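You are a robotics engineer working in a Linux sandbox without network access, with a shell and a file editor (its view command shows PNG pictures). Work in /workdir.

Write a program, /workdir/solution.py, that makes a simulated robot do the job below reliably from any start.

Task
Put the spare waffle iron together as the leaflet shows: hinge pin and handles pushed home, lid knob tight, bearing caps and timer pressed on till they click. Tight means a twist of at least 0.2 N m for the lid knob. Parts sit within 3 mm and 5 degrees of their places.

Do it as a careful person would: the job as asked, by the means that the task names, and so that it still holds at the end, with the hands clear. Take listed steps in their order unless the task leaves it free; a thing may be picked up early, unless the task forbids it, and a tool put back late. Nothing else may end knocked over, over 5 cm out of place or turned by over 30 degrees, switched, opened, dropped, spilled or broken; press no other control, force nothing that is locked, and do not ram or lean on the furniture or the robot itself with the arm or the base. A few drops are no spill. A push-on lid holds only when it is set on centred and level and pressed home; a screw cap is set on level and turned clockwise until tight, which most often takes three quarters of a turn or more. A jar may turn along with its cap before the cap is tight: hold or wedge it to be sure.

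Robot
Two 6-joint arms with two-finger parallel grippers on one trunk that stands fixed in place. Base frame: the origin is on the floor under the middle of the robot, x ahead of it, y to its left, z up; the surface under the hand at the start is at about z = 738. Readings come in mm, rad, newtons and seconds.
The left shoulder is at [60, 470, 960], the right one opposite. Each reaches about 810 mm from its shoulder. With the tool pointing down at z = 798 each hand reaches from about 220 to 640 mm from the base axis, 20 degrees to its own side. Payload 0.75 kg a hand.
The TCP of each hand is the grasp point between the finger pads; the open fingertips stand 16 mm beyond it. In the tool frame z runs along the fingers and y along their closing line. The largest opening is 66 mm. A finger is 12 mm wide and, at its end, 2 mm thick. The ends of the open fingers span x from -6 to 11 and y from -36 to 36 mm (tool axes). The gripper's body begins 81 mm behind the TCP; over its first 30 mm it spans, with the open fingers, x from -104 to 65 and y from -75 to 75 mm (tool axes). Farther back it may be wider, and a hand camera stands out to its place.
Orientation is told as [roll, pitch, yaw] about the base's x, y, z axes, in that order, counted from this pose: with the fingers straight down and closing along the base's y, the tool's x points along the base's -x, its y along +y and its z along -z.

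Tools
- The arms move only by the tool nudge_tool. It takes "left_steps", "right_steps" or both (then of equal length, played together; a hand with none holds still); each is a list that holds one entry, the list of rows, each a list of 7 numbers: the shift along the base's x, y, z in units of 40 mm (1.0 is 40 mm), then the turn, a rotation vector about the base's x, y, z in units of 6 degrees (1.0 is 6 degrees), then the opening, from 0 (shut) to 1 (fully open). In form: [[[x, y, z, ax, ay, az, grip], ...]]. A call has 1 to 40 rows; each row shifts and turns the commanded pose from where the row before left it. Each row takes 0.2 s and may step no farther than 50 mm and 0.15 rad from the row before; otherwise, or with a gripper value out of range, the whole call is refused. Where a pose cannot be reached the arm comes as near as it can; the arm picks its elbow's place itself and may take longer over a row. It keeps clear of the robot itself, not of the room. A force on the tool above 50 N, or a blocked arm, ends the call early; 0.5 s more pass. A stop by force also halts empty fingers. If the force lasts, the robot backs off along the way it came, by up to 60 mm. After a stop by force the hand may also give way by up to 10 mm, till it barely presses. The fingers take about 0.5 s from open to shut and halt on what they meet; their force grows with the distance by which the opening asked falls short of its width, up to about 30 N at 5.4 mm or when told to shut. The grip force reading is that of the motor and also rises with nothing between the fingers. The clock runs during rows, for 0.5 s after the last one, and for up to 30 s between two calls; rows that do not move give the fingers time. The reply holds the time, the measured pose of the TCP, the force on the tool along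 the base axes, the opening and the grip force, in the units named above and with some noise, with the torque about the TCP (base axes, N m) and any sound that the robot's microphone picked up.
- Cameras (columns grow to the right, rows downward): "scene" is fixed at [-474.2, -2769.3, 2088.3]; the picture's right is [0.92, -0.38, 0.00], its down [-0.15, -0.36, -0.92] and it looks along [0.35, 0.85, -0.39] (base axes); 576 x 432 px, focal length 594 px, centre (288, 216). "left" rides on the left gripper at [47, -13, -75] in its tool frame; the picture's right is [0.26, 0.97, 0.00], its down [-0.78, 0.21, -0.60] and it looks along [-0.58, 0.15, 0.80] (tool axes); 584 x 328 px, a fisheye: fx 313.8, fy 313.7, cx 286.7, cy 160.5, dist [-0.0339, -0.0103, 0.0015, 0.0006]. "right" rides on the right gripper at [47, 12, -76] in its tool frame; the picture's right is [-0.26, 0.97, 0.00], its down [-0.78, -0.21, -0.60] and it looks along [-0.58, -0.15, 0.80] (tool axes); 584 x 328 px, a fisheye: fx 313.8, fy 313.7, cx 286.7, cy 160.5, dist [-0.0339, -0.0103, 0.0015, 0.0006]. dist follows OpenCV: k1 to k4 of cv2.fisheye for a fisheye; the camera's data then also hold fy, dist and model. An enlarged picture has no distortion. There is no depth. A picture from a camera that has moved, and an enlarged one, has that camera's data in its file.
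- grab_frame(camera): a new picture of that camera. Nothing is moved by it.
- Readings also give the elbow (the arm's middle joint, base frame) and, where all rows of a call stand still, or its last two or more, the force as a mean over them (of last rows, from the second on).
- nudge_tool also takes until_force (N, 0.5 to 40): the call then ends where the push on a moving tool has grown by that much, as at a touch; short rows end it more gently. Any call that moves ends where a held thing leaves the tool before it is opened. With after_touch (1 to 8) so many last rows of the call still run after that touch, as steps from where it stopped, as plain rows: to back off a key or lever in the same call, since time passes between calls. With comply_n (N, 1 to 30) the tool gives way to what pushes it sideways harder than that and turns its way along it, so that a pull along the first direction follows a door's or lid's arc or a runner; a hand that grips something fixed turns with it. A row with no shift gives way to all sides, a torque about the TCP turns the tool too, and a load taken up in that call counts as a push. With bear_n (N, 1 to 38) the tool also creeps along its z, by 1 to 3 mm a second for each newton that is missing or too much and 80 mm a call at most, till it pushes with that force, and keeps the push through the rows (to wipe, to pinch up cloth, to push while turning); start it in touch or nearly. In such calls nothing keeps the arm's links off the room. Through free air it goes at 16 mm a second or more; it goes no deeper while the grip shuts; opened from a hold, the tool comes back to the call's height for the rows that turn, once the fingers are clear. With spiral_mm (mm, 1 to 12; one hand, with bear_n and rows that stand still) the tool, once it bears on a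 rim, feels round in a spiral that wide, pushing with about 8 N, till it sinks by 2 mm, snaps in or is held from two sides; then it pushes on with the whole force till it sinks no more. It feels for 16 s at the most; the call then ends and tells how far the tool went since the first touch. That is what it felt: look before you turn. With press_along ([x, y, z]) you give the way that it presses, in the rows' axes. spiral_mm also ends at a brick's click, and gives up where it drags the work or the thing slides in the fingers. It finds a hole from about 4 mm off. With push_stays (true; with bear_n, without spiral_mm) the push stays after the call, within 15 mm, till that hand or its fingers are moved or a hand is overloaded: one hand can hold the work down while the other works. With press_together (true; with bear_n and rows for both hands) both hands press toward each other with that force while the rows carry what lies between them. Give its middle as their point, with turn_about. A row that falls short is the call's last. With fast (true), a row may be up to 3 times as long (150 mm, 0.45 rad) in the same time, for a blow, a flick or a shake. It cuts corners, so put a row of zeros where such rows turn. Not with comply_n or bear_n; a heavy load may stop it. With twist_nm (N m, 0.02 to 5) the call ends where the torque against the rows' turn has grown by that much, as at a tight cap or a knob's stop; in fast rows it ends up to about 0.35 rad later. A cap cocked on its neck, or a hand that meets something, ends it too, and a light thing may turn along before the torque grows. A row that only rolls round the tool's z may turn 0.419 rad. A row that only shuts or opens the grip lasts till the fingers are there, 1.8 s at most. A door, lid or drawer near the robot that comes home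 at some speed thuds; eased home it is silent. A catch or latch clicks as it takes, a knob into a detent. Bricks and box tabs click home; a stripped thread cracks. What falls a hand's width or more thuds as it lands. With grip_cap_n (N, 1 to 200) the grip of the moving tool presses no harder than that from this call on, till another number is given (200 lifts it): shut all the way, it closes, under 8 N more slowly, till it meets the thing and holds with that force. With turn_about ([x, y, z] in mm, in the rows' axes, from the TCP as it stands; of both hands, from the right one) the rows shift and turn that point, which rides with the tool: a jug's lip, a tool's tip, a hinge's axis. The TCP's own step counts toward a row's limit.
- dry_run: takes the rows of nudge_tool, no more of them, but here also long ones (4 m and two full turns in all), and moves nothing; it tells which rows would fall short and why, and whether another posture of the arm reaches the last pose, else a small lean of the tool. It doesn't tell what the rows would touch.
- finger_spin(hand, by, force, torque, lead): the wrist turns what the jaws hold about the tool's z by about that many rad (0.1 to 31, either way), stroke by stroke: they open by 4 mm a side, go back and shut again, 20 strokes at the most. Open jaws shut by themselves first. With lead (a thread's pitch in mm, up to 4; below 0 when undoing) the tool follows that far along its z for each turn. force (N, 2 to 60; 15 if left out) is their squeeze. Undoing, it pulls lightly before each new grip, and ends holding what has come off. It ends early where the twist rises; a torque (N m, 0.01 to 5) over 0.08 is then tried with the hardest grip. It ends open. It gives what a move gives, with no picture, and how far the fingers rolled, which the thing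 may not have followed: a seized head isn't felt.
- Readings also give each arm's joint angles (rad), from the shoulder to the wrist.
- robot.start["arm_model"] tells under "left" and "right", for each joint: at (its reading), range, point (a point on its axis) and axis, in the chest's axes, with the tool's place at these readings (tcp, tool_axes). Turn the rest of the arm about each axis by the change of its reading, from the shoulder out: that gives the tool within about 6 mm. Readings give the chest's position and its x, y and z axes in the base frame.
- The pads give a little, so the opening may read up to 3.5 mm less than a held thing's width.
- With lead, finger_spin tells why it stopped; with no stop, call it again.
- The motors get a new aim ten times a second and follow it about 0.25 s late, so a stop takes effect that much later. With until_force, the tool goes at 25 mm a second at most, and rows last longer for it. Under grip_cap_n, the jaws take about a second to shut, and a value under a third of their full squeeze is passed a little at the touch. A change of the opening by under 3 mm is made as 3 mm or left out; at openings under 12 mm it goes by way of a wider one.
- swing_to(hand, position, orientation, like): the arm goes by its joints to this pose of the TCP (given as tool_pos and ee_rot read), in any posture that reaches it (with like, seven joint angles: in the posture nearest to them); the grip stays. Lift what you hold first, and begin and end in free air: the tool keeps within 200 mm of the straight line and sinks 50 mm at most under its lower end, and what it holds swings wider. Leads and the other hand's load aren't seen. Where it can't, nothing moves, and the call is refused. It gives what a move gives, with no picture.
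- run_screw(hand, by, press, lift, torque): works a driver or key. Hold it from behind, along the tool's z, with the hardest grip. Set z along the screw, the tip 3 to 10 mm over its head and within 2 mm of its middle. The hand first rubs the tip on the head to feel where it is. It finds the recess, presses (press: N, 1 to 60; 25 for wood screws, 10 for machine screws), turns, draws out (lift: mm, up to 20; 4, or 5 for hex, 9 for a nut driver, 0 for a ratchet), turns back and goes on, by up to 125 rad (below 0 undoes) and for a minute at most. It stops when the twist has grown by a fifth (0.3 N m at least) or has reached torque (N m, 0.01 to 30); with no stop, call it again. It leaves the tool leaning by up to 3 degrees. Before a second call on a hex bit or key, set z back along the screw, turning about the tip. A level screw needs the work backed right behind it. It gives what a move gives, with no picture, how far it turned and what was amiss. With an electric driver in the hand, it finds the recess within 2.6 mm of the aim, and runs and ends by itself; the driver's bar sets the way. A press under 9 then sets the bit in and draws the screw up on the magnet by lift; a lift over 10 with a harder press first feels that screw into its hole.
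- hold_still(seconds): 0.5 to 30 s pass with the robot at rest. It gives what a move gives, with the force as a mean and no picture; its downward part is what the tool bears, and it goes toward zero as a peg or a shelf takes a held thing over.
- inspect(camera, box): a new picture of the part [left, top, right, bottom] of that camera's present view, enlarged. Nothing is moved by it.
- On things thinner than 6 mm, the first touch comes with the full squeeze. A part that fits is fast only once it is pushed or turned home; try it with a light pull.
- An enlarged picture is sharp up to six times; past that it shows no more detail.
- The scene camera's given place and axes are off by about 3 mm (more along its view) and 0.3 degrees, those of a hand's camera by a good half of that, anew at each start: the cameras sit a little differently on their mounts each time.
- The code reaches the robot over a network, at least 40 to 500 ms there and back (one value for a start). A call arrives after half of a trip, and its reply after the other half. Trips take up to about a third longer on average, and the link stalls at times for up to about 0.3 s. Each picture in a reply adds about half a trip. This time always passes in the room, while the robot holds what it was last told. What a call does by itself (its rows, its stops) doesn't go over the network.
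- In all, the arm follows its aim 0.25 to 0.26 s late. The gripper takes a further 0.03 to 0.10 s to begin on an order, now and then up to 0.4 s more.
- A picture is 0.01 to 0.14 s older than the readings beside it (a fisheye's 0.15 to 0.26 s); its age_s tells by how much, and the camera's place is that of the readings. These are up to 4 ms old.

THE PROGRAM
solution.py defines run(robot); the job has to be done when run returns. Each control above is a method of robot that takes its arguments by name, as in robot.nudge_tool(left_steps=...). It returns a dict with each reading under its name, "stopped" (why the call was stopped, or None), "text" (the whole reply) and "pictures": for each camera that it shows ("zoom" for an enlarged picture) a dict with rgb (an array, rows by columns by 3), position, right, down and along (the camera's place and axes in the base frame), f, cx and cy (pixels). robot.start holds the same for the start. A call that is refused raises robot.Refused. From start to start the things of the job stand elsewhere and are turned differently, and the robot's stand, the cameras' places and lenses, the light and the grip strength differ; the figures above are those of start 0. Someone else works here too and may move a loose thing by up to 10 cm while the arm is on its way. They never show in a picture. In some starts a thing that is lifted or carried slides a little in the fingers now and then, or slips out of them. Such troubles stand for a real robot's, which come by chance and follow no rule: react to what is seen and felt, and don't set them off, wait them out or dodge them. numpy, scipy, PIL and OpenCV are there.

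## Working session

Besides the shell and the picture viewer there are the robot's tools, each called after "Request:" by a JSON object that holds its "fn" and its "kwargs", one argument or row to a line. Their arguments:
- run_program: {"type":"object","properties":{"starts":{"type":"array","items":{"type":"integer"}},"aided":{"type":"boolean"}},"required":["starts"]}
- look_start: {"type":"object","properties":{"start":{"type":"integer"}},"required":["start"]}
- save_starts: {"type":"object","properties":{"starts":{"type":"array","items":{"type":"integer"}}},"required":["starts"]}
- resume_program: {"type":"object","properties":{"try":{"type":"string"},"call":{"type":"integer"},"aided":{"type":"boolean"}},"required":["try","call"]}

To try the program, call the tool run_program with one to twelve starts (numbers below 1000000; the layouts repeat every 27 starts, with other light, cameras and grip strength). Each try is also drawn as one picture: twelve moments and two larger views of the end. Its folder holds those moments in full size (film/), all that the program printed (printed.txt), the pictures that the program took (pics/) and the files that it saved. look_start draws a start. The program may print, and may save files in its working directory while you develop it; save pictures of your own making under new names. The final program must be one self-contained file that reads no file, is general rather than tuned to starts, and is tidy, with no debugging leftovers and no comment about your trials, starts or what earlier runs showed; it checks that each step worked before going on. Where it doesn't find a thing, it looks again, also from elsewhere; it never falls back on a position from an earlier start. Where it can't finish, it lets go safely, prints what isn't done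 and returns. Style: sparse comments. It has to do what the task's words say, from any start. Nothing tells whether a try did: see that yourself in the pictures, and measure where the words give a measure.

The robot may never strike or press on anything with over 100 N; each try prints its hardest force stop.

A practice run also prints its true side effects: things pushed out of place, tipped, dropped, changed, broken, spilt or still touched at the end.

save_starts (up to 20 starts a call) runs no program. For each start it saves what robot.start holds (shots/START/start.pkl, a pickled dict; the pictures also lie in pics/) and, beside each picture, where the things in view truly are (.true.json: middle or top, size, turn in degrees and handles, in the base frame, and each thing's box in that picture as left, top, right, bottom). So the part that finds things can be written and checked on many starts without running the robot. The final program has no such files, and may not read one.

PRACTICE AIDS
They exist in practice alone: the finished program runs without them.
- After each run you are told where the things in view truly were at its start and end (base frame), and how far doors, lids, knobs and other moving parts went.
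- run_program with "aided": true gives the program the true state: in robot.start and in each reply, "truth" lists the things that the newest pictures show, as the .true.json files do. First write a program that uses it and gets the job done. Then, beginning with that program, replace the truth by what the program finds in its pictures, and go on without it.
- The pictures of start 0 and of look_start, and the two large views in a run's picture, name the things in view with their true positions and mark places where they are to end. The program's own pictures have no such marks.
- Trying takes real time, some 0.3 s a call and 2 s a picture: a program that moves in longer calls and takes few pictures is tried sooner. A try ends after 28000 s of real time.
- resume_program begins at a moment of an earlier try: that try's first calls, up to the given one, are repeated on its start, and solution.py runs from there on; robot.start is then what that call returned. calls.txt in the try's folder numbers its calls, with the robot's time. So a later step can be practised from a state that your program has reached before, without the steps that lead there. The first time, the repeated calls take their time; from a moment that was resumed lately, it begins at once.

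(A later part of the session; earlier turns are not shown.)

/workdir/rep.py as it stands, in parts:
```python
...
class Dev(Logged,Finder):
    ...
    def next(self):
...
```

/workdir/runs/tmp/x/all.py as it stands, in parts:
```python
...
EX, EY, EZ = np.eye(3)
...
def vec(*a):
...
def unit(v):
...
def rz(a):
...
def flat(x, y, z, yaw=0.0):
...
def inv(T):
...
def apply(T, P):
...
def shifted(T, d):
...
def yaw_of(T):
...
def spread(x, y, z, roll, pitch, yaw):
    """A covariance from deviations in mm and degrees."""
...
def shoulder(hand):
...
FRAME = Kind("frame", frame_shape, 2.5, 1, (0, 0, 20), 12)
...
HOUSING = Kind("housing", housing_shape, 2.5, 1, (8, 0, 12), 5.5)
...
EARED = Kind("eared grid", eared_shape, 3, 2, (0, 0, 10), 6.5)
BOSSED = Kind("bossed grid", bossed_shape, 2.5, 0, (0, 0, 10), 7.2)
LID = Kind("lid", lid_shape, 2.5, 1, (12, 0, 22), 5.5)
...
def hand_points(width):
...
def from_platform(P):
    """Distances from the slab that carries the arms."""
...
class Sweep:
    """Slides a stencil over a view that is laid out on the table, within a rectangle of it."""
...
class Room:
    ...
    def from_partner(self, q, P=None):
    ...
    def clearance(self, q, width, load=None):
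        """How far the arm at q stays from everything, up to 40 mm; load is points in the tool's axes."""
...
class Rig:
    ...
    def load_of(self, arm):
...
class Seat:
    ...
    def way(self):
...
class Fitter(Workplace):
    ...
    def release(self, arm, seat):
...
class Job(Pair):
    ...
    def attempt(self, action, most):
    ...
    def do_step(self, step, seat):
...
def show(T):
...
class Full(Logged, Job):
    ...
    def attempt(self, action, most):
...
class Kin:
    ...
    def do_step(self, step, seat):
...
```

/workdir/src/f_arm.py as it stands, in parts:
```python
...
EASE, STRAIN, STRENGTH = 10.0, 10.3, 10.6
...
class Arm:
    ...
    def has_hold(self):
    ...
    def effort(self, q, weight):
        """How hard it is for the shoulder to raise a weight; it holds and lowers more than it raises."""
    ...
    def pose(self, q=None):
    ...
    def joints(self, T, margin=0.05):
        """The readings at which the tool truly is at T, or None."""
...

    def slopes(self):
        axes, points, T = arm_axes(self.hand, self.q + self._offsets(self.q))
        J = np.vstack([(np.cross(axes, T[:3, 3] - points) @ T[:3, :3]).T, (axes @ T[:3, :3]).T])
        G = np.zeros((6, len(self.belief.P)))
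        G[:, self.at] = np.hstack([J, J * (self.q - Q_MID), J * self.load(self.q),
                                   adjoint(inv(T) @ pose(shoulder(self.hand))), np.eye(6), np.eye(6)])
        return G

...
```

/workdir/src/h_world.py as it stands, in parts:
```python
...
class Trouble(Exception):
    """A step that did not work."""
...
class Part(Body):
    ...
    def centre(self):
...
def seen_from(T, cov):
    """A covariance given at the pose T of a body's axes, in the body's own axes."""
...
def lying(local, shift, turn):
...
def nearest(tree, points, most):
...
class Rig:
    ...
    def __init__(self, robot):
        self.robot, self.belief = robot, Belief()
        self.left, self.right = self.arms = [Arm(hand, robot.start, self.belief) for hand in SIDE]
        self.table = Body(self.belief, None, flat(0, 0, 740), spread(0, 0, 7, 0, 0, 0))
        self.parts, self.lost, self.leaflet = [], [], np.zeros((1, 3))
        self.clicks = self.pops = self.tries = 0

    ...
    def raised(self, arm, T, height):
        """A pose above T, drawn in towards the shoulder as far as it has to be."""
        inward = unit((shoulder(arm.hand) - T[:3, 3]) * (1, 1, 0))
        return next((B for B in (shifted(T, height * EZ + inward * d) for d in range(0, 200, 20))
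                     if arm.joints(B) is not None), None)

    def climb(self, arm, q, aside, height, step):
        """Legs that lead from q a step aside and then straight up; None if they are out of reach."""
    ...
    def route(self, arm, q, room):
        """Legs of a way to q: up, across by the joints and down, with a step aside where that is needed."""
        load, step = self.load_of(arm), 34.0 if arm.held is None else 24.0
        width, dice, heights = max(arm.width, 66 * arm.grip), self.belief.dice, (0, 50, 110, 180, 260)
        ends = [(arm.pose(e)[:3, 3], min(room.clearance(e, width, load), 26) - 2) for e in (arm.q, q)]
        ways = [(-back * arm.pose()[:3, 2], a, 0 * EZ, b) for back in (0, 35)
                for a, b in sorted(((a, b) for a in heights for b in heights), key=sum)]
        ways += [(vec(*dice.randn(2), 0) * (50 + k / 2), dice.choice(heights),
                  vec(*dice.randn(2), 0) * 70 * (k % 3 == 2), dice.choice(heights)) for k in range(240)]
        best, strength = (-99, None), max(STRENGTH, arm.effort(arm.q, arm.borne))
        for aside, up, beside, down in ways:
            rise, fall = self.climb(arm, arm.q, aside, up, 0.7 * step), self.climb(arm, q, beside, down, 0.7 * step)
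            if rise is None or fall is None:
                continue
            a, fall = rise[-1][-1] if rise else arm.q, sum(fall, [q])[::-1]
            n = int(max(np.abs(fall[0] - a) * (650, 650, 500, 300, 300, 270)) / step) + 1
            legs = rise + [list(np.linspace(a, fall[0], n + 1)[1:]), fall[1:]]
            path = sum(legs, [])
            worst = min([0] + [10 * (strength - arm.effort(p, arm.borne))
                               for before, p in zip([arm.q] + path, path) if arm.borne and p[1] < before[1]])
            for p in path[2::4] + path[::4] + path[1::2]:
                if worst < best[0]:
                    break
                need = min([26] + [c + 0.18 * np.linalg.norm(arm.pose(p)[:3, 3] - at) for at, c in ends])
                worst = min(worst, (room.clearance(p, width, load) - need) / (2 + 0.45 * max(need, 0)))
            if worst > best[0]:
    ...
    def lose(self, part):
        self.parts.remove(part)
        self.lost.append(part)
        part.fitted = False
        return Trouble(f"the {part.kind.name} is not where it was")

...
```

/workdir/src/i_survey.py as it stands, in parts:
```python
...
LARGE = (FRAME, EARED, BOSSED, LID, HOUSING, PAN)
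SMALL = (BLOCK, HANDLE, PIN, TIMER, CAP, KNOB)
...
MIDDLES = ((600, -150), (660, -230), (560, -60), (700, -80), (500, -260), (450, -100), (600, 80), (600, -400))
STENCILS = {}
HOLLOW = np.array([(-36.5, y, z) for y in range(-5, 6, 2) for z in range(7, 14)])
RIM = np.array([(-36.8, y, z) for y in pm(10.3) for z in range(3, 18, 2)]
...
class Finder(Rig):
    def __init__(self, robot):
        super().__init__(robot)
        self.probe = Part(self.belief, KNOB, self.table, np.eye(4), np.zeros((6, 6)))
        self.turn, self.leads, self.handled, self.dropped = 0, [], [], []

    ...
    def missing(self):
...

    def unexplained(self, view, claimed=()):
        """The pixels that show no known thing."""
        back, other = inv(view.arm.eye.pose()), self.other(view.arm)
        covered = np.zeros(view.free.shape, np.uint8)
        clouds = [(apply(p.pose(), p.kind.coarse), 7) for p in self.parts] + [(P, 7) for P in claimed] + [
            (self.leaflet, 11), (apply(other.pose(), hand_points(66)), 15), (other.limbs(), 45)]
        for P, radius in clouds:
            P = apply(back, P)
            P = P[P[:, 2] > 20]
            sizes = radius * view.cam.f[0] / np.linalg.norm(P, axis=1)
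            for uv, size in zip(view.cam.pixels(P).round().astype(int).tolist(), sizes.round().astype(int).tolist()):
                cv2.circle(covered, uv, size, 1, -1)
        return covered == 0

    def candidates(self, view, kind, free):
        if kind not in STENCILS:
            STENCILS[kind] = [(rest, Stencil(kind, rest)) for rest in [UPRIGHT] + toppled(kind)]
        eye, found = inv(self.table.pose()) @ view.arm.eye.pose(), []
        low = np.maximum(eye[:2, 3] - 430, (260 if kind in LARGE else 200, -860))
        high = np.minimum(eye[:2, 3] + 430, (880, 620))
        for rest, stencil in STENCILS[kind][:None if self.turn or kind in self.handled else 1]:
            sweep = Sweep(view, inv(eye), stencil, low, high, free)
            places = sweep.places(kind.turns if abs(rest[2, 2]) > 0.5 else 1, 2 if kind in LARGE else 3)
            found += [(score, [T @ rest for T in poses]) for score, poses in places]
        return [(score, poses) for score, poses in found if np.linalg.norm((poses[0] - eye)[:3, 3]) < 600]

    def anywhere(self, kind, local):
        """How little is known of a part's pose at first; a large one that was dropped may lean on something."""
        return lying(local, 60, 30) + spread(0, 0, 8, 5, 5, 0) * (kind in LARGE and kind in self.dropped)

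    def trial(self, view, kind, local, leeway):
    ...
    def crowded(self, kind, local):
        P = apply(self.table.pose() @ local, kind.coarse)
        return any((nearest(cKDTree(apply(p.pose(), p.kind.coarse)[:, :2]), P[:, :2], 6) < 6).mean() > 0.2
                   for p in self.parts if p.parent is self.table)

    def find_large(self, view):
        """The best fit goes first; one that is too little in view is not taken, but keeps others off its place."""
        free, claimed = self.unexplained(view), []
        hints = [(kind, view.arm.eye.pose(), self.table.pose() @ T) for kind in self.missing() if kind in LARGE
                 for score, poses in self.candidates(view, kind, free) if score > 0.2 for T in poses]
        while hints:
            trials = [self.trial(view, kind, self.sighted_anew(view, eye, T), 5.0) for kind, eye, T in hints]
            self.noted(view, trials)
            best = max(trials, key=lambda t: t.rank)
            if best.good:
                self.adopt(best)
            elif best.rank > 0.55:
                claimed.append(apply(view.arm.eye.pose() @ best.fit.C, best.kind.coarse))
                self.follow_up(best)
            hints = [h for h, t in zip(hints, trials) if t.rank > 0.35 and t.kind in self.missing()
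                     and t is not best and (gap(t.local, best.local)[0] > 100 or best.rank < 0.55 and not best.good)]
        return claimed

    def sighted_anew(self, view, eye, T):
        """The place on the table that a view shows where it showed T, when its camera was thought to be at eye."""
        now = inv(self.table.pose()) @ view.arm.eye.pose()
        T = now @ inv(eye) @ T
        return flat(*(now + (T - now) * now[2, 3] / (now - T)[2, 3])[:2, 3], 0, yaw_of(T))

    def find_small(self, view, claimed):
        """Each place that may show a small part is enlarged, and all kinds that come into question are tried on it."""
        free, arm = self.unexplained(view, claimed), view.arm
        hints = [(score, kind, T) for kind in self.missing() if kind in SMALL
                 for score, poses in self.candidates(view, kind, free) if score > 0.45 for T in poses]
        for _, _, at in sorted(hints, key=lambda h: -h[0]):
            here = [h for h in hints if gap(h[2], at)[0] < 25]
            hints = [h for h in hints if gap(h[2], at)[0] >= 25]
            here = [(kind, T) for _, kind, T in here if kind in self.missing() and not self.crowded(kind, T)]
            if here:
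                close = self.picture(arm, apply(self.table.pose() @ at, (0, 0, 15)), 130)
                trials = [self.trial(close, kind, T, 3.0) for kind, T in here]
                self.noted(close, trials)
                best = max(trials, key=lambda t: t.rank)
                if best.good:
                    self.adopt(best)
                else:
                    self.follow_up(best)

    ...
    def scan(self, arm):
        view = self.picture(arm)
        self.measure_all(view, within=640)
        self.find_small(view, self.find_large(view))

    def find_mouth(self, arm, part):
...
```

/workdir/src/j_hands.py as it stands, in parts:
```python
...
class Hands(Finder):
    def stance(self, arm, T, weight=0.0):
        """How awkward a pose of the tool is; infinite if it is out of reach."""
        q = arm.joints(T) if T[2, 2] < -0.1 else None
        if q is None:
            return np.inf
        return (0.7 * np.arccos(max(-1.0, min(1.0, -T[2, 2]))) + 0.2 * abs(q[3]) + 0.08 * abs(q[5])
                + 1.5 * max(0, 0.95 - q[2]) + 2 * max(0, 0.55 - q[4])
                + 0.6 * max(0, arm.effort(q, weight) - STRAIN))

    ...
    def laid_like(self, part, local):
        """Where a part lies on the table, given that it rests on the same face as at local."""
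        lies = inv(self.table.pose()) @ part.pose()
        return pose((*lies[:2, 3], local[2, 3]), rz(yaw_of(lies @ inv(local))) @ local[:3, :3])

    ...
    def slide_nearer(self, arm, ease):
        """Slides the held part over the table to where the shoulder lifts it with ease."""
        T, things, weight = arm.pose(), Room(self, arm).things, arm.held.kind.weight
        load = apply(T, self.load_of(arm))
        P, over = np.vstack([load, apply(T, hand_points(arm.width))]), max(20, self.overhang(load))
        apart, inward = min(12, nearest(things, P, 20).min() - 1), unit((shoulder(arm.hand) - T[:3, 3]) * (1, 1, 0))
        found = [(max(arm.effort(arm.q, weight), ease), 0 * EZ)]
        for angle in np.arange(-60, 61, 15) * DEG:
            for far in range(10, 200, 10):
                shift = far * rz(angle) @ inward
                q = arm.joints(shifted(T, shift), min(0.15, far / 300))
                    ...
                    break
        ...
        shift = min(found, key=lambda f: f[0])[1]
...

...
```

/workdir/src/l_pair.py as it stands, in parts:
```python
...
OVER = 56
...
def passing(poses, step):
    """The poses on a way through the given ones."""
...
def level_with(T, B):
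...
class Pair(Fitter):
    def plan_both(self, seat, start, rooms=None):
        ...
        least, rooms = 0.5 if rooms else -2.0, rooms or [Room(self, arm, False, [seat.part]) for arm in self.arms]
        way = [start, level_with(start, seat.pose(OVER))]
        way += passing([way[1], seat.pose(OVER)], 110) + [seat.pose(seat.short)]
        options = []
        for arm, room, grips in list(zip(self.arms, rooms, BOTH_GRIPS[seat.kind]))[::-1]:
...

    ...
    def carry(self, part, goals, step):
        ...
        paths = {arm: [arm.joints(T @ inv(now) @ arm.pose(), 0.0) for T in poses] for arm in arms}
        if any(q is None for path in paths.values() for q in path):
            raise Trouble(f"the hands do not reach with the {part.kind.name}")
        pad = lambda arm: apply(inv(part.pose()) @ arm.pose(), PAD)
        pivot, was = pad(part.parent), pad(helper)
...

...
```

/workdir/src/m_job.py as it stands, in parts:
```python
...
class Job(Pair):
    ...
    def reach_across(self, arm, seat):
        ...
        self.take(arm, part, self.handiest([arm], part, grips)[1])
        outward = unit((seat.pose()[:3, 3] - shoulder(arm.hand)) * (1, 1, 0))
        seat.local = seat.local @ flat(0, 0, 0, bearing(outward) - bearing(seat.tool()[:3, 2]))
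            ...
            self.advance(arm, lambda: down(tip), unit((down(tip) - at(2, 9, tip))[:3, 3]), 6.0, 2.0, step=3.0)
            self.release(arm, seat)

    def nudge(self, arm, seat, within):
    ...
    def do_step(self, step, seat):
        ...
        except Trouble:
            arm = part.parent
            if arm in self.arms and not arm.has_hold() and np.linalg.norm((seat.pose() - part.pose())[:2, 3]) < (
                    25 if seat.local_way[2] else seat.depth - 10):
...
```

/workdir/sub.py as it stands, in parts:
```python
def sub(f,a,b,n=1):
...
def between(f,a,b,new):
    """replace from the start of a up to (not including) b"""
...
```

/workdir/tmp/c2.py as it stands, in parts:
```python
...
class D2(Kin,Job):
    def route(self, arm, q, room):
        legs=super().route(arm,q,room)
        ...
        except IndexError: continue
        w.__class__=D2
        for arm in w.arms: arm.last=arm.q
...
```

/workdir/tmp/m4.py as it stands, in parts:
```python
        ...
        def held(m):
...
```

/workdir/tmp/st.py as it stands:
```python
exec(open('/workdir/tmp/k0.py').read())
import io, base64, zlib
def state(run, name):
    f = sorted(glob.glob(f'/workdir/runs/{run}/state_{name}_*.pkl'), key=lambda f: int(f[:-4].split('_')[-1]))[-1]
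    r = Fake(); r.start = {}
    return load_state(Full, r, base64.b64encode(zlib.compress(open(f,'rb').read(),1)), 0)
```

```bash
cd /workdir; grep -n "def " src/k_table.py | cut -c1-110; sed -n '/def spots/,/def [a-z_]*(self.*zzz/p' src/k_table.py | awk '/def spots|def shift_to|def stand_up|def put_back|def park|def as_if|def clear_spot|def loose_small/{p=1;print;next} /^    def /{p=0} p'
```

```text
9:def drawing_grips(kind):
22:    def plan_table(self):
36:    def lay_lanes(self, x0, y0, x, y):
41:    def footprint(self, kind, local):
44:    def from_lanes(self, P):
48:    def covers(self, part, points):
52:    def in_lane(self, part):
56:    def way_in(self, part):
63:    def spots(self, part, rests, apart, ignore=(), also=()):
90:    def free_run(self, arm, part, grip):
104:    def draw_nearer(self, part):
124:    def shift_to(self, part, arms, places):
143:    def parking_places(self, part, also):
158:    def as_if(self, part, local, plan):
166:    def roomy_places(self, part, rests, count):
172:    def quarter_turn(self, part, rests):
188:    def stand_up(self, part):
202:    def park(self, part, also=()):
206:    def put_back(self, arm):
223:    def loose_small(self):
226:    def clear_spot(self, wanted):
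231:    def housing_places(self):
239:    def move_large(self, part, arm, places):
246:    def lid_places(self):
252:    def prepare(self):
267:    def frame_offset(self, stop):
270:    def drag_frame(self, arm, stop, press):
297:    def pull_frame(self):
311:    def slide_frame(self, stop):
327:    def bring_frame(self):
    def spots(self, part, rests, apart, ignore=(), also=()):
        """Free poses on the table for a part, each with the room that it has to spare."""
        origin = self.low - 320
        grid = np.moveaxis(np.indices(((self.high + 320 - origin) / CELL).astype(int)), 0, -1) * CELL + origin
        cells = lambda P: tuple(np.clip(np.round((P - origin) / CELL).astype(int), 0, np.array(grid.shape[:2]) - 1).T)
        empty = np.ones(grid.shape[:2], np.uint8)
        taken = [apply(p.pose(), p.kind.skin) for p in self.parts if p is not part and p not in ignore]
        if part.kind in SMALL and part.kind is not BLOCK:
            taken.append(self.under_handles)
        taken += [self.way_in(p) for p in self.of_kind(PAN) if part.kind in SMALL and p.parent is self.table]
        for P in taken + [self.leaflet, *also]:
            empty[cells(apply(inv(self.axes), P)[:, :2])] = 0
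        room = cv2.distanceTransform(empty, cv2.DIST_L2, 5) * CELL - apart
        if part.pose()[2, 2] > 0.7:
            room = np.minimum(room, self.from_lanes(grid) - 22)
        on_table = np.minimum(grid - self.low, self.high - grid).min(-1) - 12
        middles = grid[::2, ::2][on_table[::2, ::2] > 0]
        found = []
        for rest in rests:
            P = apply(rest, part.kind.coarse)
            spare = np.full(len(middles), 99.0)
            for field, points in ((room, P), (on_table, P[P[:, 2] < 12])):
                for p in thinned(points[:, :2], 8.0 if part.kind in SMALL else 16.0):
                    spare = np.minimum(spare, field[cells(middles + p)])
            found += [(s, self.axes @ shifted(rest, (*m, 0))) for s, m in zip(spare, middles) if s > 0]
        return found

    def shift_to(self, part, arms, places):
        """Brings a part to the best of some (cost, pose on the table)."""
        places = sorted(places, key=lambda p: p[0])
        groups = [[k for k, (_, T) in enumerate(places) if outreach(arm.hand, T) < reach]
                  for arm in arms for reach in (630, 740)]
        places = [(places[k][0], self.table.pose() @ places[k][1])
                  for k in sorted({k for group in groups for k in group[:12] + group[12:400:12]})]
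        grips = table_grips(part.kind)
        plan = self.choose(arms, part, grips, places)
        for _ in range(3):
            if plan is None and places and drawing_grips(part.kind):
                self.draw_nearer(part)
                plan = self.choose(arms, part, grips, places)
        if plan is None:
            raise Trouble(f"no way to move the {part.kind.name}")
        _, arm, grip, place = plan
        self.take(arm, part, grip)
        self.set_down(arm, inv(self.table.pose()) @ place)

    def parking_places(self, part, also):
        """Poses for a small part where the hand that is to fit it reaches it well."""
        rests = [flat(0, 0, 0, a * DEG) for a in range(0, 360, 30)]
        at_left = lambda T: apply(inv(self.axes), T[:3, 3])[0] < self.stops[1][0] - 170
        either = part.kind in (BLOCK, CAP) and not any(
            p.fitted or at_left(p.pose()) for p in self.of_kind(part.kind) if p is not part)
        places, posts = [], apply(self.axes @ flat(*self.stops[1], 0), [(-150, 0, 0), (150, 0, 0)])
        for spare, T in self.spots(part, rests, 24 - 2 * min(self.tries, 4), also=also):
            out = (T[:3, 3] - shoulder("left" if either and at_left(T) else "right"))[:2]
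            far = np.linalg.norm(out)
            across = abs(unit(out) @ T[:2, 0 if part.kind is PIN else 1]) if part.kind.turns else 0
            cost = max(0, far - 490) / 100 * (1 + across) + max(0, 290 - far) / 40 + max(spare / 40, (8 - spare) / 8)
            places.append((cost + max(0, 120 - np.linalg.norm(posts - T[:3, 3], axis=1).min()) / 40, T))
        return places

    def as_if(self, part, local, plan):
        """What plan() would give if a part lay elsewhere on the table."""
        was, (part.parent, part.local) = (part.parent, part.local), (self.table, local)
        try:
            return plan()
        finally:
            part.parent, part.local = was

    def stand_up(self, part):
        """A part on its head goes by way of a side, a handle on its side by way of its end."""
        for _ in range(6):
            up = part.pose()[2, :3]
            if up[2] > 0.7:
                return
            if part.kind is HANDLE and abs(up[1]) > 0.7:
                self.quarter_turn(part, [resting(HANDLE, ry(-np.pi / 2))])
            else:
                self.quarter_turn(part, toppled(part.kind)[:-1] if up[2] < -0.7 else [UPRIGHT])
            if part.pose()[2, 2] > 0.7:
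                self.find_anew(part)
        raise Trouble(f"the {part.kind.name} does not stay upright")

    def park(self, part, also=()):
        self.stand_up(part)
        self.shift_to(part, self.arms, self.parking_places(part, also))

    def put_back(self, arm):
        """Lays the held part down where it came from, or else at the nearest free place."""
        part = arm.held
        if arm.touching is not None:
            self.relax(arm)
            self.lift(arm)
        rests = [flat(0, 0, 0, a * DEG) for a in range(0, 360, 20)]
        rate = lambda T: (gap(T, part.rested)[0] / 300
                          + self.stance(arm, self.table.pose() @ T @ inv(part.local), part.kind.weight))
        for k in range(4):
            places = sorted((T for _, T in self.spots(part, rests, 25)[::7]), key=rate) if k else [part.rested]
            try:
                return self.set_down(arm, places[min(10 * k * k - 10 * k, len(places) - 1)])
            except Trouble:
                if arm.held is None or not arm.has_hold() or k == 3:
                    raise

    def loose_small(self):
        return [p for p in self.parts if p.kind in SMALL and p.parent is self.table]

    def clear_spot(self, wanted):
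        for p in self.loose_small():
            if self.covers(p, wanted):
                self.park(p, [wanted])
```

```bash
cd /workdir; cp -r src tmp/src_bak14; cat > tmp/p.py <<'E'
from sub import *
# A
sub('l_pair.py','''        way = [start, level_with(start, seat.pose(OVER))]
        way += passing([way[1], seat.pose(OVER)], 110) + [seat.pose(seat.short)]
''','''        way = [start] + passing([start, level_with(start, seat.pose(OVER))], 36)
        way += passing([way[-1], seat.pose(OVER)], 80) + [seat.pose(seat.short)]
''')
sub('l_pair.py','''        if any(q is None for path in paths.values() for q in path):
            raise Trouble(f"the hands do not reach with the {part.kind.name}")
''','''        for arm, path in paths.items():
            if any(q is None for q in path):
                arm.hold.cost += 0.5
                raise Trouble(f"the {arm.hand} hand does not reach with the {part.kind.name}")
''')
sub('j_hands.py','''+ 2 * max(0, 0.55 - q[4])
''','''+ 2 * max(0, 0.55 - q[4]) + 6 * max(0, 0.3 - q[4])
''')
# B
sub('h_world.py','''        inward = unit((shoulder(arm.hand) - T[:3, 3]) * (1, 1, 0))
        return next((B for B in (shifted(T, height * EZ + inward * d) for d in range(0, 200, 20))''',
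'''        return next((B for B in (shifted(T, height * EZ + arm.inward(T) * d) for d in range(0, 200, 20))''')
sub('f_arm.py','''    def slopes(self):''','''    def inward(self, T):
        return unit((shoulder(self.hand) - T[:3, 3]) * (1, 1, 0))

    def slopes(self):''')
sub('j_hands.py','''        apart, inward = min(12, nearest(things, P, 20).min() - 1), unit((shoulder(arm.hand) - T[:3, 3]) * (1, 1, 0))
''','''        apart = min(12, nearest(things, P, 20).min() - 1)
''')
sub('j_hands.py','far * rz(angle) @ inward','far * rz(angle) @ arm.inward(T)')
sub('m_job.py','outward = unit((seat.pose()[:3, 3] - shoulder(arm.hand)) * (1, 1, 0))','outward = -arm.inward(seat.pose())')
sub('h_world.py','''    def route(self, arm, q, room):''','''    def cross(self, arm, a, b, bow, step):
        """A leg from a to b by the joints, bowed in towards the shoulder; None if it is out of reach."""
        count = int(max(np.abs(b - a) * (650, 650, 500, 300, 300, 270) + bow) / step) + 1
        t, middle = np.linspace(0, 1, count + 1)[1:, None], arm.pose((a + b) / 2)
        via = arm.joints(shifted(middle, bow * arm.inward(middle))) if bow else (a + b) / 2
        return None if via is None else list(a + t * (b - a) + 4 * t * (1 - t) * (via - (a + b) / 2))

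    def route(self, arm, q, room):''')
between('h_world.py','''        ways = [(-back * arm.pose()''','''            path = sum(legs, [])''','''        bows = (0, 70, 140) if arm.held and np.linalg.norm(ends[0][0] - ends[1][0]) > 250 else (0,)
        ways = [(-back * arm.pose()[:3, 2], a, bow, 0 * EZ, b) for back in (0, 35)
                for a, b in sorted(((a, b) for a in heights for b in heights), key=sum) for bow in bows]
        ways += [(vec(*dice.randn(2), 0) * (50 + k / 2), dice.choice(heights), dice.choice(bows),
                  vec(*dice.randn(2), 0) * 70 * (k % 3 == 2), dice.choice(heights)) for k in range(240)]
        best, strength = (-99, None), max(STRENGTH, arm.effort(arm.q, arm.borne))
        for aside, up, bow, beside, down in ways:
            rise, fall = self.climb(arm, arm.q, aside, up, 0.7 * step), self.climb(arm, q, beside, down, 0.7 * step)
            if rise is None or fall is None:
                continue
            fall = sum(fall, [q])[::-1]
            legs = rise + [self.cross(arm, rise[-1][-1] if rise else arm.q, fall[0], bow, step), fall[1:]]
            if legs[-2] is None:
                continue
''')
# C
sub('h_world.py','self.parts, self.lost, self.leaflet = [], [], np.zeros((1, 3))','self.parts, self.lost, self.dropped, self.leaflet = [], [], [], np.zeros((1, 3))')
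sub('h_world.py','''        self.lost.append(part)
''','''        self.lost.append(part)
        self.dropped += [part.kind] * (part.parent is not self.table)
''')
sub('i_survey.py','self.turn, self.leads, self.handled, self.dropped = 0, [], [], []','self.turn, self.level, self.leads, self.handled = 0, 0, [], []')
sub('i_survey.py','''STENCILS = {}
''','''FACES = {FRAME: 20, HOUSING: 26, EARED: 25, BOSSED: 16, LID: 35}
STENCILS = {}
''')
sub('i_survey.py','''    def unexplained(self, view, claimed=()):
        """The pixels that show no known thing."""''','''    def sought(self):
        return [kind for kind in self.missing() if not self.level or kind in self.dropped]

    def levels(self):
        """The heights at which parts are sought: on the table first; what has fallen may lie on something else."""
        faces = {round((self.on_table(p)[2, 3] + FACES[p.kind]) / 18) * 18 for p in self.parts if p.kind in FACES}
        return [0] + sorted(faces) * bool(self.turn and set(self.dropped) & set(self.missing()))

    def on_table(self, part):
        return inv(self.table.pose()) @ part.pose()

    def exposed(self, part):
        """The points of a part on which nothing can lie at the present level."""
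        P = apply(part.pose(), part.kind.coarse)
        return P[P[:, 2] > self.table.pose()[2, 3] + self.level + 35] if self.level and part.kind in LARGE else P

    def supported(self, local):
        return not self.level or any(
            np.linalg.norm(apply(self.on_table(p), p.kind.coarse) - (*local[:2, 3], self.level), axis=1).min() < 20
            for p in self.parts if p.kind in LARGE)

    def unexplained(self, view, claimed=()):
        """The pixels that show no known thing."""''')
sub('i_survey.py','clouds = [(apply(p.pose(), p.kind.coarse), 7) for p in self.parts]','clouds = [(self.exposed(p), 7) for p in self.parts]')
sub('i_survey.py','''        eye, found = inv(self.table.pose()) @ view.arm.eye.pose(), []
''','''        eye, plane, found = inv(self.table.pose()) @ view.arm.eye.pose(), pose(self.level * EZ), []
''')
sub('i_survey.py','Sweep(view, inv(eye), stencil','Sweep(view, inv(eye) @ plane, stencil')
sub('i_survey.py','[T @ rest for T in poses]) for score, poses in places]','[plane @ T @ rest for T in poses]) for score, poses in places if self.supported(poses[0])]')
sub('i_survey.py','''a large one that was dropped may lean on something."""
        return lying(local, 60, 30) + spread(0, 0, 8, 5, 5, 0) * (kind in LARGE and kind in self.dropped)''',
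'''one that was dropped may lean on something."""
        leans = self.level > 0 or kind in LARGE and kind in self.dropped
        return lying(local, 60, 30) + seen_from(pose(R=local[:3, :3].T), spread(0, 0, 8, 5, 5, 0)) * leans''')
between('i_survey.py','''        P = apply(self.table.pose() @ local, kind.coarse)
        return any((nearest''','''    def find_large''','''        P = apply(self.table.pose() @ local, kind.coarse)
        return any((nearest(cKDTree(self.exposed(p)[:, :2]), P[:, :2], 6) < 6).mean() > 0.2
                   for p in self.parts if p.parent is self.table)

''')
sub('i_survey.py','for kind in self.missing() if kind in LARGE','for kind in self.sought() if kind in LARGE')
sub('i_survey.py','for kind in self.missing() if kind in SMALL','for kind in self.sought() if kind in SMALL')
sub('i_survey.py','return flat(*(now + (T - now) * now[2, 3] / (now - T)[2, 3])[:2, 3], 0, yaw_of(T))','return flat(*(now + (T - now) * (now[2, 3] - self.level) / (now - T)[2, 3])[:2, 3], self.level, yaw_of(T))')
sub('i_survey.py','''        self.find_small(view, self.find_large(view))
''','''        for self.level in self.levels():
            self.find_small(view, self.find_large(view))
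        self.level = 0
''')
sub('j_hands.py','lies = inv(self.table.pose()) @ part.pose()','lies = self.on_table(part)')
# D
between('m_job.py','''            arm = part.parent
            if arm in self.arms''','''                self.release(arm, seat)
            raise''','''            arm, off = part.parent, (part.pose() - seat.pose())[:3, 3]
            at_seat = np.linalg.norm(off[:2]) < (25 if seat.local_way[2] else seat.depth - 10) and off[2] < 90
            if arm in self.arms and not arm.has_hold() and at_seat:
''')
E
PYTHONPATH=. python tmp/p.py; grep -n "inv(self.table.pose()) @ part.pose()\|on_table\b" src/[k-m]_*.py | cut -c1-140; grep -n "shoulder(arm.hand) -\|- shoulder" src/[k-m]_*.py | cut -c1-150; sed -i 's/w.__class__=D2/w.__class__=D2; w.level=0/' tmp/c2.py; (python tmp/c2.py "060_start[1-5]*" "[0,8,9]" > tmp/o1.txt 2>&1 &) ; TAG=y timeout 560 python tmp/c2.py "060_start7[0-4]*" "[0,8,9]"; sleep 5; cat tmp/o1.txt
```

```text
src/k_table.py:78:        on_table = np.minimum(grid - self.low, self.high - grid).min(-1) - 12
src/k_table.py:79:        middles = grid[::2, ::2][on_table[::2, ::2] > 0]
src/k_table.py:84:            for field, points in ((room, P), (on_table, P[P[:, 2] < 12])):
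src/k_table.py:174:        grips, on_table = turning_grips(part.kind), lambda places: [(0, self.table.pose() @ T) for T in places]
src/k_table.py:175:        places = on_table(self.roomy_places(part, rests, 90))
src/k_table.py:182:            plan = next(filter(None, (self.choose(self.arms, part, grips, on_table([T])) for T in good)), None)
src/k_table.py:94:        inward, found = unit((shoulder(arm.hand) - part.centre()) * (1, 1, 0)), [0 * EZ]
src/k_table.py:151:            out = (T[:3, 3] - shoulder("left" if either and at_left(T) else "right"))[:2]
060_start70 [drip  n48 h46>160>50]   trouble bossed grid the bossed grid is too far out to be lifted
Trying again: the bossed grid is too far out to be lifted.
   trouble bossed grid the bossed grid is too far out to be lifted
X the bossed grid is too far out to be lifted [lid n48 h35>266>216]
060_start71 [drip  n56 h46>161>51] [bosse n24 h51>250>200] [lid n40 h46>266>216]
060_start72 [drip  n56 h41>324>50]
060_start74 [drip  n52 h45>161>51]
060_start17 [drip  n59 h46>161>51] [bosse n24 h52>250>200] [lid n40 h46>266>216]
060_start22 [drip  n61 h47>297>51] [bosse n29 h46>249>199] [lid n55 h35>272>215]
060_start54 [drip  n52 h46>311>51] [bosse n28 h43>249>199] [lid n68 h33>355>216]
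```

```bash
cd /workdir; cat tmp/o1.txt | tail -3; cat > tmp/c3.py <<'E'
exec(open('/workdir/tmp/st.py').read())
import sys
class D2(Kin,Job):
    def route(self, arm, q, room):
        if arm.held and arm.held.kind in LARGE:
            load=self.load_of(arm); print(show(arm.pose()),show(arm.pose(q)),'eff %.2f'%arm.effort(arm.q,arm.borne))
            for h,d in ((110,110),(180,180),(180,0),(260,50)):
              for bow in (0,70,140,200):
                rise,fall=self.climb(arm,arm.q,0*EZ,h,17),self.climb(arm,q,0*EZ,d,17)
                if rise is None or fall is None: print(h,'none'); continue
                fall=sum(fall,[q])[::-1]; c=self.cross(arm,rise[-1][-1],fall[0],bow,24)
                if c is None: print(h,bow,'nocross'); continue
                path=rise[0]+c+fall
                cl=[room.clearance(p,4,load) for p in c]; k=int(np.argmin(cl)); p=c[k]
                P=apply(arm.pose(p),np.vstack([load,hand_points(4)]))
                near=[(round(cKDTree(apply(x.pose(),x.kind.skin)).query(P)[0].min()),x.kind.name) for x in self.parts if x is not arm.held]+[(round(cKDTree(self.leaflet).query(P)[0].min()),'leaflet'),(round(from_platform(P).min()),'platform'),(round(room.from_partner(p,P)),'partner')]
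                print(h,d,bow,'clear %.0f at %d/%d'%(cl[k],k,len(c)),sorted(near)[:2],'eff %.2f'%max(arm.effort(b,arm.borne) for a,b in zip(path,path[1:]) if b[1]<a[1]), 'rise %.0f fall %.0f'%(min(room.clearance(p,4,load) for p in rise[0]),min(room.clearance(p,4,load) for p in fall)))
            raise SystemExit
        return super().route(arm,q,room)
run,k=sys.argv[1],int(sys.argv[2])
w=state(run,'s%d'%k); w.__class__=D2; w.level=0
for arm in w.arms: arm.last=arm.q
steps=[(f,s) for (f,_),s in zip(w.steps(),w.seats)]
w.attempt(lambda: w.do_step(*steps[k]),2)
E
python tmp/c3.py 060_start72 0 | head -9; python tmp/c3.py 060_start22 0 | head -9;  python tmp/c3.py 060_start54 9 | sed -n '1p;10,17p'
```

```text
060_start17 [drip  n59 h46>161>51] [bosse n24 h52>250>200] [lid n40 h46>266>216]
060_start22 [drip  n61 h47>297>51] [bosse n29 h46>249>199] [lid n55 h35>272>215]
060_start54 [drip  n52 h46>311>51] [bosse n28 h43>249>199] [lid n68 h33>355>216]
(575.4 -682.0 793.9 | -180.0 9.9 129.0) (439.2 -141.6 814.1 | 179.7 9.9 -96.5) eff 9.89
   trouble drip pan cannot convert float infinity to integer
Trying again: cannot convert float infinity to integer.
(575.4 -682.0 793.9 | -180.0 9.9 129.0) (575.8 -682.2 794.4 | -180.0 10.0 129.0) eff 9.89
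   trouble drip pan cannot convert float infinity to integer
(589.5 -565.9 808.1 | -179.8 0.0 -114.2) (286.5 -128.9 828.5 | -180.0 -0.0 -91.1) eff 9.92
   trouble drip pan cannot convert float infinity to integer
Trying again: cannot convert float infinity to integer.
(589.5 -565.9 808.1 | -179.8 0.0 -114.2) (588.8 -565.8 807.5 | -180.0 -0.0 -114.2) eff 9.92
   trouble drip pan cannot convert float infinity to integer
(463.3 -553.1 821.4 | -180.0 0.0 -166.4) (399.4 -195.8 1007.6 | -179.9 0.3 -175.9) eff 7.94Traceback (most recent call last):
  File "/workdir/tmp/c3.py", line 24, in <module>
    w.attempt(lambda: w.do_step(*steps[k]),2)
    ~~~~~~~~~^^^^^^^^^^^^^^^^^^^^^^^^^^^^^^^^
  File "all.py", line 3571, in attempt
    self.free_hands()
    ~~~~~~~~~~~~~~~^^
  File "all.py", line 3564, in free_hands
    self.put_back(arm)
    ~~~~~~~~~~~~~^^^^^
  File "all.py", line 2570, in put_back
    return self.set_down(arm, places[min(10 * k * k - 10 * k, len(places) - 1)])
           ~~~~~~~~~~~~~^^^^^^^^^^^^^^^^^^^^^^^^^^^^^^^^^^^^^^^^^^^^^^^^^^^^^^^^
  File "all.py", line 2322, in set_down
    self.make_way(arm, at(30))
    ~~~~~~~~~~~~~^^^^^^^^^^^^^
  File "all.py", line 2138, in make_way
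    self.travel(arm, T)
    ~~~~~~~~~~~^^^^^^^^
  File "all.py", line 1474, in travel
    legs = None if q is None else self.route(arm, q, Room(self, arm))
                                  ~~~~~~~~~~^^^^^^^^^^^^^^^^^^^^^^^^^
  File "/workdir/tmp/c3.py", line 16, in route
    near=[(round(cKDTree(apply(x.pose(),x.kind.skin)).query(P)[0].min()),x.kind.name) for x in self.parts if x is not arm.held]+[(round(cKDTree(self.leaflet).query(P)[0].min()),'leaflet'),(round(from_platform(P).min()),'platform'),(round(room.from_partner(p,P)),'partner')]
                                                                                                                                                                                                                                        ~~~~~^^^^^^^^^^^^^^^^^^^^^^^^
OverflowError: cannot convert float infinity to integer
Traceback (most recent call last):
  File "/workdir/tmp/c3.py", line 24, in <module>
    w.attempt(lambda: w.do_step(*steps[k]),2)
    ~~~~~~~~~^^^^^^^^^^^^^^^^^^^^^^^^^^^^^^^^
  File "all.py", line 3571, in attempt
    self.free_hands()
    ~~~~~~~~~~~~~~~^^
  File "all.py", line 3564, in free_hands
    self.put_back(arm)
    ~~~~~~~~~~~~~^^^^^
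  File "all.py", line 2570, in put_back
    return self.set_down(arm, places[min(10 * k * k - 10 * k, len(places) - 1)])
           ~~~~~~~~~~~~~^^^^^^^^^^^^^^^^^^^^^^^^^^^^^^^^^^^^^^^^^^^^^^^^^^^^^^^^
  File "all.py", line 2322, in set_down
    self.make_way(arm, at(30))
    ~~~~~~~~~~~~~^^^^^^^^^^^^^
  File "all.py", line 2138, in make_way
    self.travel(arm, T)
    ~~~~~~~~~~~^^^^^^^^
  File "all.py", line 1474, in travel
    legs = None if q is None else self.route(arm, q, Room(self, arm))
                                  ~~~~~~~~~~^^^^^^^^^^^^^^^^^^^^^^^^^
  File "/workdir/tmp/c3.py", line 16, in route
    near=[(round(cKDTree(apply(x.pose(),x.kind.skin)).query(P)[0].min()),x.kind.name) for x in self.parts if x is not arm.held]+[(round(cKDTree(self.leaflet).query(P)[0].min()),'leaflet'),(round(from_platform(P).min()),'platform'),(round(room.from_partner(p,P)),'partner')]
                                                                                                                                                                                                                                        ~~~~~^^^^^^^^^^^^^^^^^^^^^^^^
OverflowError: cannot convert float infinity to integer
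Traceback (most recent call last):
  File "/workdir/tmp/c3.py", line 24, in <module>
    w.attempt(lambda: w.do_step(*steps[k]),2)
    ~~~~~~~~~^^^^^^^^^^^^^^^^^^^^^^^^^^^^^^^^
  File "all.py", line 3571, in attempt
    self.free_hands()
    ~~~~~~~~~~~~~~~^^
  File "all.py", line 3564, in free_hands
    self.put_back(arm)
    ~~~~~~~~~~~~~^^^^^
  File "all.py", line 2570, in put_back
    return self.set_down(arm, places[min(10 * k * k - 10 * k, len(places) - 1)])
           ~~~~~~~~~~~~~^^^^^^^^^^^^^^^^^^^^^^^^^^^^^^^^^^^^^^^^^^^^^^^^^^^^^^^^
  File "all.py", line 2322, in set_down
    self.make_way(arm, at(30))
    ~~~~~~~~~~~~~^^^^^^^^^^^^^
  File "all.py", line 2138, in make_way
    self.travel(arm, T)
    ~~~~~~~~~~~^^^^^^^^
  File "all.py", line 1474, in travel
    legs = None if q is None else self.route(arm, q, Room(self, arm))
                                  ~~~~~~~~~~^^^^^^^^^^^^^^^^^^^^^^^^^
  File "/workdir/tmp/c3.py", line 16, in route
    near=[(round(cKDTree(apply(x.pose(),x.kind.skin)).query(P)[0].min()),x.kind.name) for x in self.parts if x is not arm.held]+[(round(cKDTree(self.leaflet).query(P)[0].min()),'leaflet'),(round(from_platform(P).min()),'platform'),(round(room.from_partner(p,P)),'partner')]
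                                                                                                                                                                                                                                        ~~~~~^^^^^^^^^^^^^^^^^^^^^^^^
OverflowError: cannot convert float infinity to integer
```

```bash
cd /workdir; sed -i 's/round(room.from_partner(p,P))/round(min(99,room.from_partner(p,P)))/' tmp/c3.py; (python tmp/c3.py 060_start72 0 | head -6; python tmp/c3.py 060_start22 0 | head -6;  python tmp/c3.py 060_start54 9 | sed -n '1p;10,15p') 2>&1 | cut -c1-150 | head -30
```

```text
(575.4 -682.0 793.9 | -180.0 9.9 129.0) (439.2 -141.6 814.1 | 179.7 9.9 -96.5) eff 9.89
110 110 0 clear -10 at 3/28 [(2, 'leaflet'), (99, 'partner')] eff 9.82 rise 33 fall 18
110 110 70 clear -10 at 5/31 [(2, 'leaflet'), (99, 'partner')] eff 9.82 rise 33 fall 18
110 110 140 clear 3 at 4/34 [(15, 'leaflet'), (99, 'partner')] eff 9.82 rise 33 fall 18
110 110 200 clear 20 at 36/37 [(19, 'partner'), (69, 'frame')] eff 9.82 rise 33 fall 18
180 180 0 clear -22 at 27/28 [(-22, 'partner'), (133, 'frame')] eff 9.81 rise 34 fall -22
(589.5 -565.9 808.1 | -179.8 0.0 -114.2) (286.5 -128.9 828.5 | -180.0 -0.0 -91.1) eff 9.92
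110 110 0 clear -11 at 5/32 [(1, 'leaflet'), (99, 'partner')] eff 9.86 rise 34 fall 18
110 110 70 clear -4 at 6/35 [(8, 'leaflet'), (99, 'partner')] eff 9.86 rise 34 fall 18
110 110 140 clear 22 at 5/38 [(34, 'leaflet'), (99, 'partner')] eff 9.86 rise 34 fall 18
110 110 200 clear 39 at 25/41 [(49, 'frame'), (99, 'partner')] eff 9.86 rise 34 fall 18
180 180 0 clear -10 at 5/32 [(2, 'leaflet'), (99, 'partner')] eff 9.86 rise 35 fall 18
(463.3 -553.1 821.4 | -180.0 0.0 -166.4) (399.4 -195.8 1007.6 | -179.9 0.3 -175.9) eff 7.94
180 0 0 clear 16 at 18/25 [(28, 'bossed grid'), (74, 'bearing cap')] eff 7.80 rise -11 fall 23
180 0 70 clear 20 at 21/28 [(32, 'bossed grid'), (78, 'bearing cap')] eff 7.80 rise -11 fall 23
180 0 140 clear 23 at 30/31 [(30, 'bossed grid'), (38, 'partner')] eff 7.80 rise -11 fall 23
180 0 200 clear 23 at 32/33 [(30, 'bossed grid'), (38, 'partner')] eff 7.80 rise -11 fall 23
260 50 0 clear 38 at 24/25 [(38, 'partner'), (79, 'bossed grid')] eff 7.97 rise -12 fall 23
260 50 70 clear 38 at 27/28 [(38, 'partner'), (79, 'bossed grid')] eff 7.97 rise -12 fall 23
```

```bash
cd /workdir; cat > tmp/p.py <<'E'
from sub import *
between('h_world.py','''        count = int(max(np.abs(b - a)''','''    def route(''','''        count = int(max(np.abs(b - a) * (650, 650, 500, 300, 300, 270) + 2 * bow) / step) + 1
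        if not bow:
            return list(np.linspace(a, b, count + 1)[1:])
        middle, angle = (a + b) / 2, np.linspace(0, np.pi, count + 1)[1:, None]
        via = arm.joints(shifted(arm.pose(middle), bow * arm.inward(arm.pose(middle))))
        return None if via is None else list(middle + np.cos(angle) * (a - middle) + np.sin(angle) * (via - middle))

''')
sub('k_table.py','inward, found = unit((shoulder(arm.hand) - part.centre()) * (1, 1, 0)), [0 * EZ]','inward, found = arm.inward(pose(part.centre())), [0 * EZ]')
E
PYTHONPATH=. python tmp/p.py; (python tmp/c2.py "060_start[1-6][1-47]" "[0]" > tmp/o1.txt 2>&1 &) ; TAG=y timeout 560 python tmp/c2.py "060_start7[0-6]*" "[0]" 2>&1 | tail -12; sleep 15; tail -12 tmp/o1.txt; sed -n 166,200p src/f_arm.py; cat exp22.py | head -30; cat rep.py res.py | head -40
```

```text
060_start70 [drip  n48 h46>160>50]
060_start71 [drip  n58 h46>161>51]
060_start72 [drip  n66 h41>329>50]
060_start74 [drip  n58 h45>161>51]
060_start76 [drip  n58 h46>164>51]
060_start17 [drip  n59 h46>161>51]
060_start22 [drip  n58 h46>164>51]
060_start54 [drip  n45 h47>161>51]
060_start61 [drip  n49 h46>161>50]
060_start63 [drip  n49 h46>162>51]
        """How far friction lets each joint trail its aim."""
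        return DRAG + DRAG_BY_LOAD * np.abs(self.load(q))

    def softness(self, way):
        """How far the tool gives along a direction, in mm for each newton."""
        return 1000 * GIVE @ torques(self.hand, self.q, way) ** 2

    def rows(self, path, push=None):
        """Rows for a list of joint readings; push is a force that the tool is to exert at the end."""
        rows, self.eased = [], None
        for k, q in enumerate(path):
            drag = self.drag(q)
            self.side = np.clip(self.side + (q - self.last) / (0.04 * DEG + 0.1 * drag), -1, 1)
            self.aim = q - self.sag(q) - self.bias + self.side * drag
            if push is not None:
                self.aim = self.aim + GIVE * torques(self.hand, q, push[k])
            rows += self.rows_to(forward(self.hand, self.aim))
            self.last = q
        return rows

    def rows_to(self, T):
        shift = T[:3, 3] - self.command[:3, 3]
        turn = rotvec(T[:3, :3] @ self.command[:3, :3].T)
        n = int(max(np.linalg.norm(shift) / 48, np.linalg.norm(turn) / 0.145)) + 1
        self.command = T
        return [[*map(float, shift / 40 / n), *map(float, turn / (6 * DEG) / n), self.grip]] * n

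    def still(self, count):
        return [[0.0] * 6 + [self.grip]] * count

    def learn(self):
        """After a move through free air: correct the sag by where the joints came to rest."""
        if self.side[1] < 0 and self.effort(self.q, self.borne) > STRENGTH:
            return
        off, drag = self.q - self.aim - self.sag(self.q) - self.bias, self.drag(self.q)

class Early(Full):
    def prepare(self):
        lid, arm = self.lid, self.right
        for name, grips, swing in (('ends', grips_at((57.75, 0, 43), EX, 34.5, lean=30), True), ('sides', grips_at((48, 0, 43), EY, 22.6, lean=30), False)):
            if name in self.__dict__: continue
            say('GRIP', name)
            self.take(arm, lid, self.handiest([arm], lid, grips)[1])
            def state(tag):
                self.doubt_hold(arm, 4); self.measure_held(self.picture(arm), arm)
                say('   STATE', name, tag, 'w%.1f' % arm.width, show(inv(pose(PAD)) @ lid.local @ arm.hold.shut @ pose(PAD)), [(t['foot_top_z'], t['tilt']) for k, T, t in self.robot.truth if k is LID])
            self.robot.hold_still(seconds=4); state('30')
            if swing:
                T = arm.pose()
                self.glide(arm, shifted(T, 50 * EZ), 17); state('80')
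                for k in range(3):
                    self.glide(arm, shifted(T, (60, 30, 60)), 24)
                    self.glide(arm, shifted(T, (0, 0, 30)), 24)
                    self.glide(arm, shifted(T, (0, 0, 90)), 24); state('swung')
                self.robot.hold_still(seconds=30); state('waited')
            self.set_down(arm, lid.rested); setattr(self, name, 1)
    def assemble(self, steps):
        pass
    def check_over(self, steps):
        pass
def run(robot):
    w = Early(Spy(robot)); w.moves = []
    full_run(w, w.work)
"""rep.py RUN : replays recorded survey views through the finder"""
import pickle,os,sys,glob
src=''.join(open(f).read() for f in sorted(glob.glob('/workdir/src/[a-z]_*.py'))+['/workdir/src/dev_log.py'])
os.makedirs('/workdir/runs/tmp/r',exist_ok=True); os.chdir('/workdir/runs/tmp/r'); open('all.py','w').write(src)
for f in glob.glob('v*.jpg'): os.remove(f)
exec(compile(src,'all.py','exec'))
run=sys.argv[1]; s=int(run.split('start')[1]); V=pickle.load(open(f'/workdir/runs/{run}/views.pkl','rb'))[:int(sys.argv[2])]
class Fake:
    n=0
f=Fake(); f.start=pickle.load(open(f'/workdir/shots/{s}/start.pkl','rb')); f.truth=[]
K={k.name:k for k in LARGE+SMALL}; allt={}
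for v in V:
    for n,T in v.get('truth',[]): allt[n,tuple((T[:2,3]/10).round())]=(K[n],T,0)
f.truth=list(allt.values())
class Dev(Logged,Finder):
    def picture(self,arm,*a):
        view=View(self.v['pic']); view.arm=arm; arm.mask(view); 
        if getattr(self,'last',None) is self.v: return self.cur[1]
        self.last=self.v; self.flush(); self.cur=(f.n,view,[]); return view
    def set_grip(self,arm,w): self.next()
    def next(self):
        self.v=V.pop(0); f.n=self.v['n']; self.note(self.v['reply'])
    def candidates(self,view,kind,free):
        t=time.process_time(); r=super().candidates(view,kind,free)
        say('   cand',kind.name,'%.2fs'%(time.process_time()-t),[(round(float(s),2),round(min(np.linalg.norm(B[:2,3]-P[0][:2,3]) for k,B,_ in f.truth if k is kind))) for s,P in r]); return r
w=Dev(f)
for arm in w.arms: w.calibrate_mount(arm)
while V:
    w.next(); say('=== view',f.n,w.v['hand'],'cpu %.0f'%time.process_time()); w.scan(w.left if w.v['hand']=='left' else w.right)
w.flush(); print('missing',[k.name for k in w.missing()],'cpu',time.process_time())
"""res.py RUN STATE 'code' -> builds solution.py that resumes there"""
import sys,glob,base64,zlib,subprocess,re
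f=glob.glob(f'runs/{sys.argv[1]}/state_{sys.argv[2]}'+('.pkl' if '_' in sys.argv[2] else '_*.pkl'))[0]; n=int(f[:-4].split('_')[-1])
code=sys.argv[3]
if code.endswith('.py'): code=open(code).read()
blob=base64.b64encode(zlib.compress(open(f,'rb').read())).decode()
body='\n'.join('        '+l for l in code.split('\n'))
open('tmp/exp.py','w').write(f'''
class Dev(Full): pass
BLOB = "{blob}"
```

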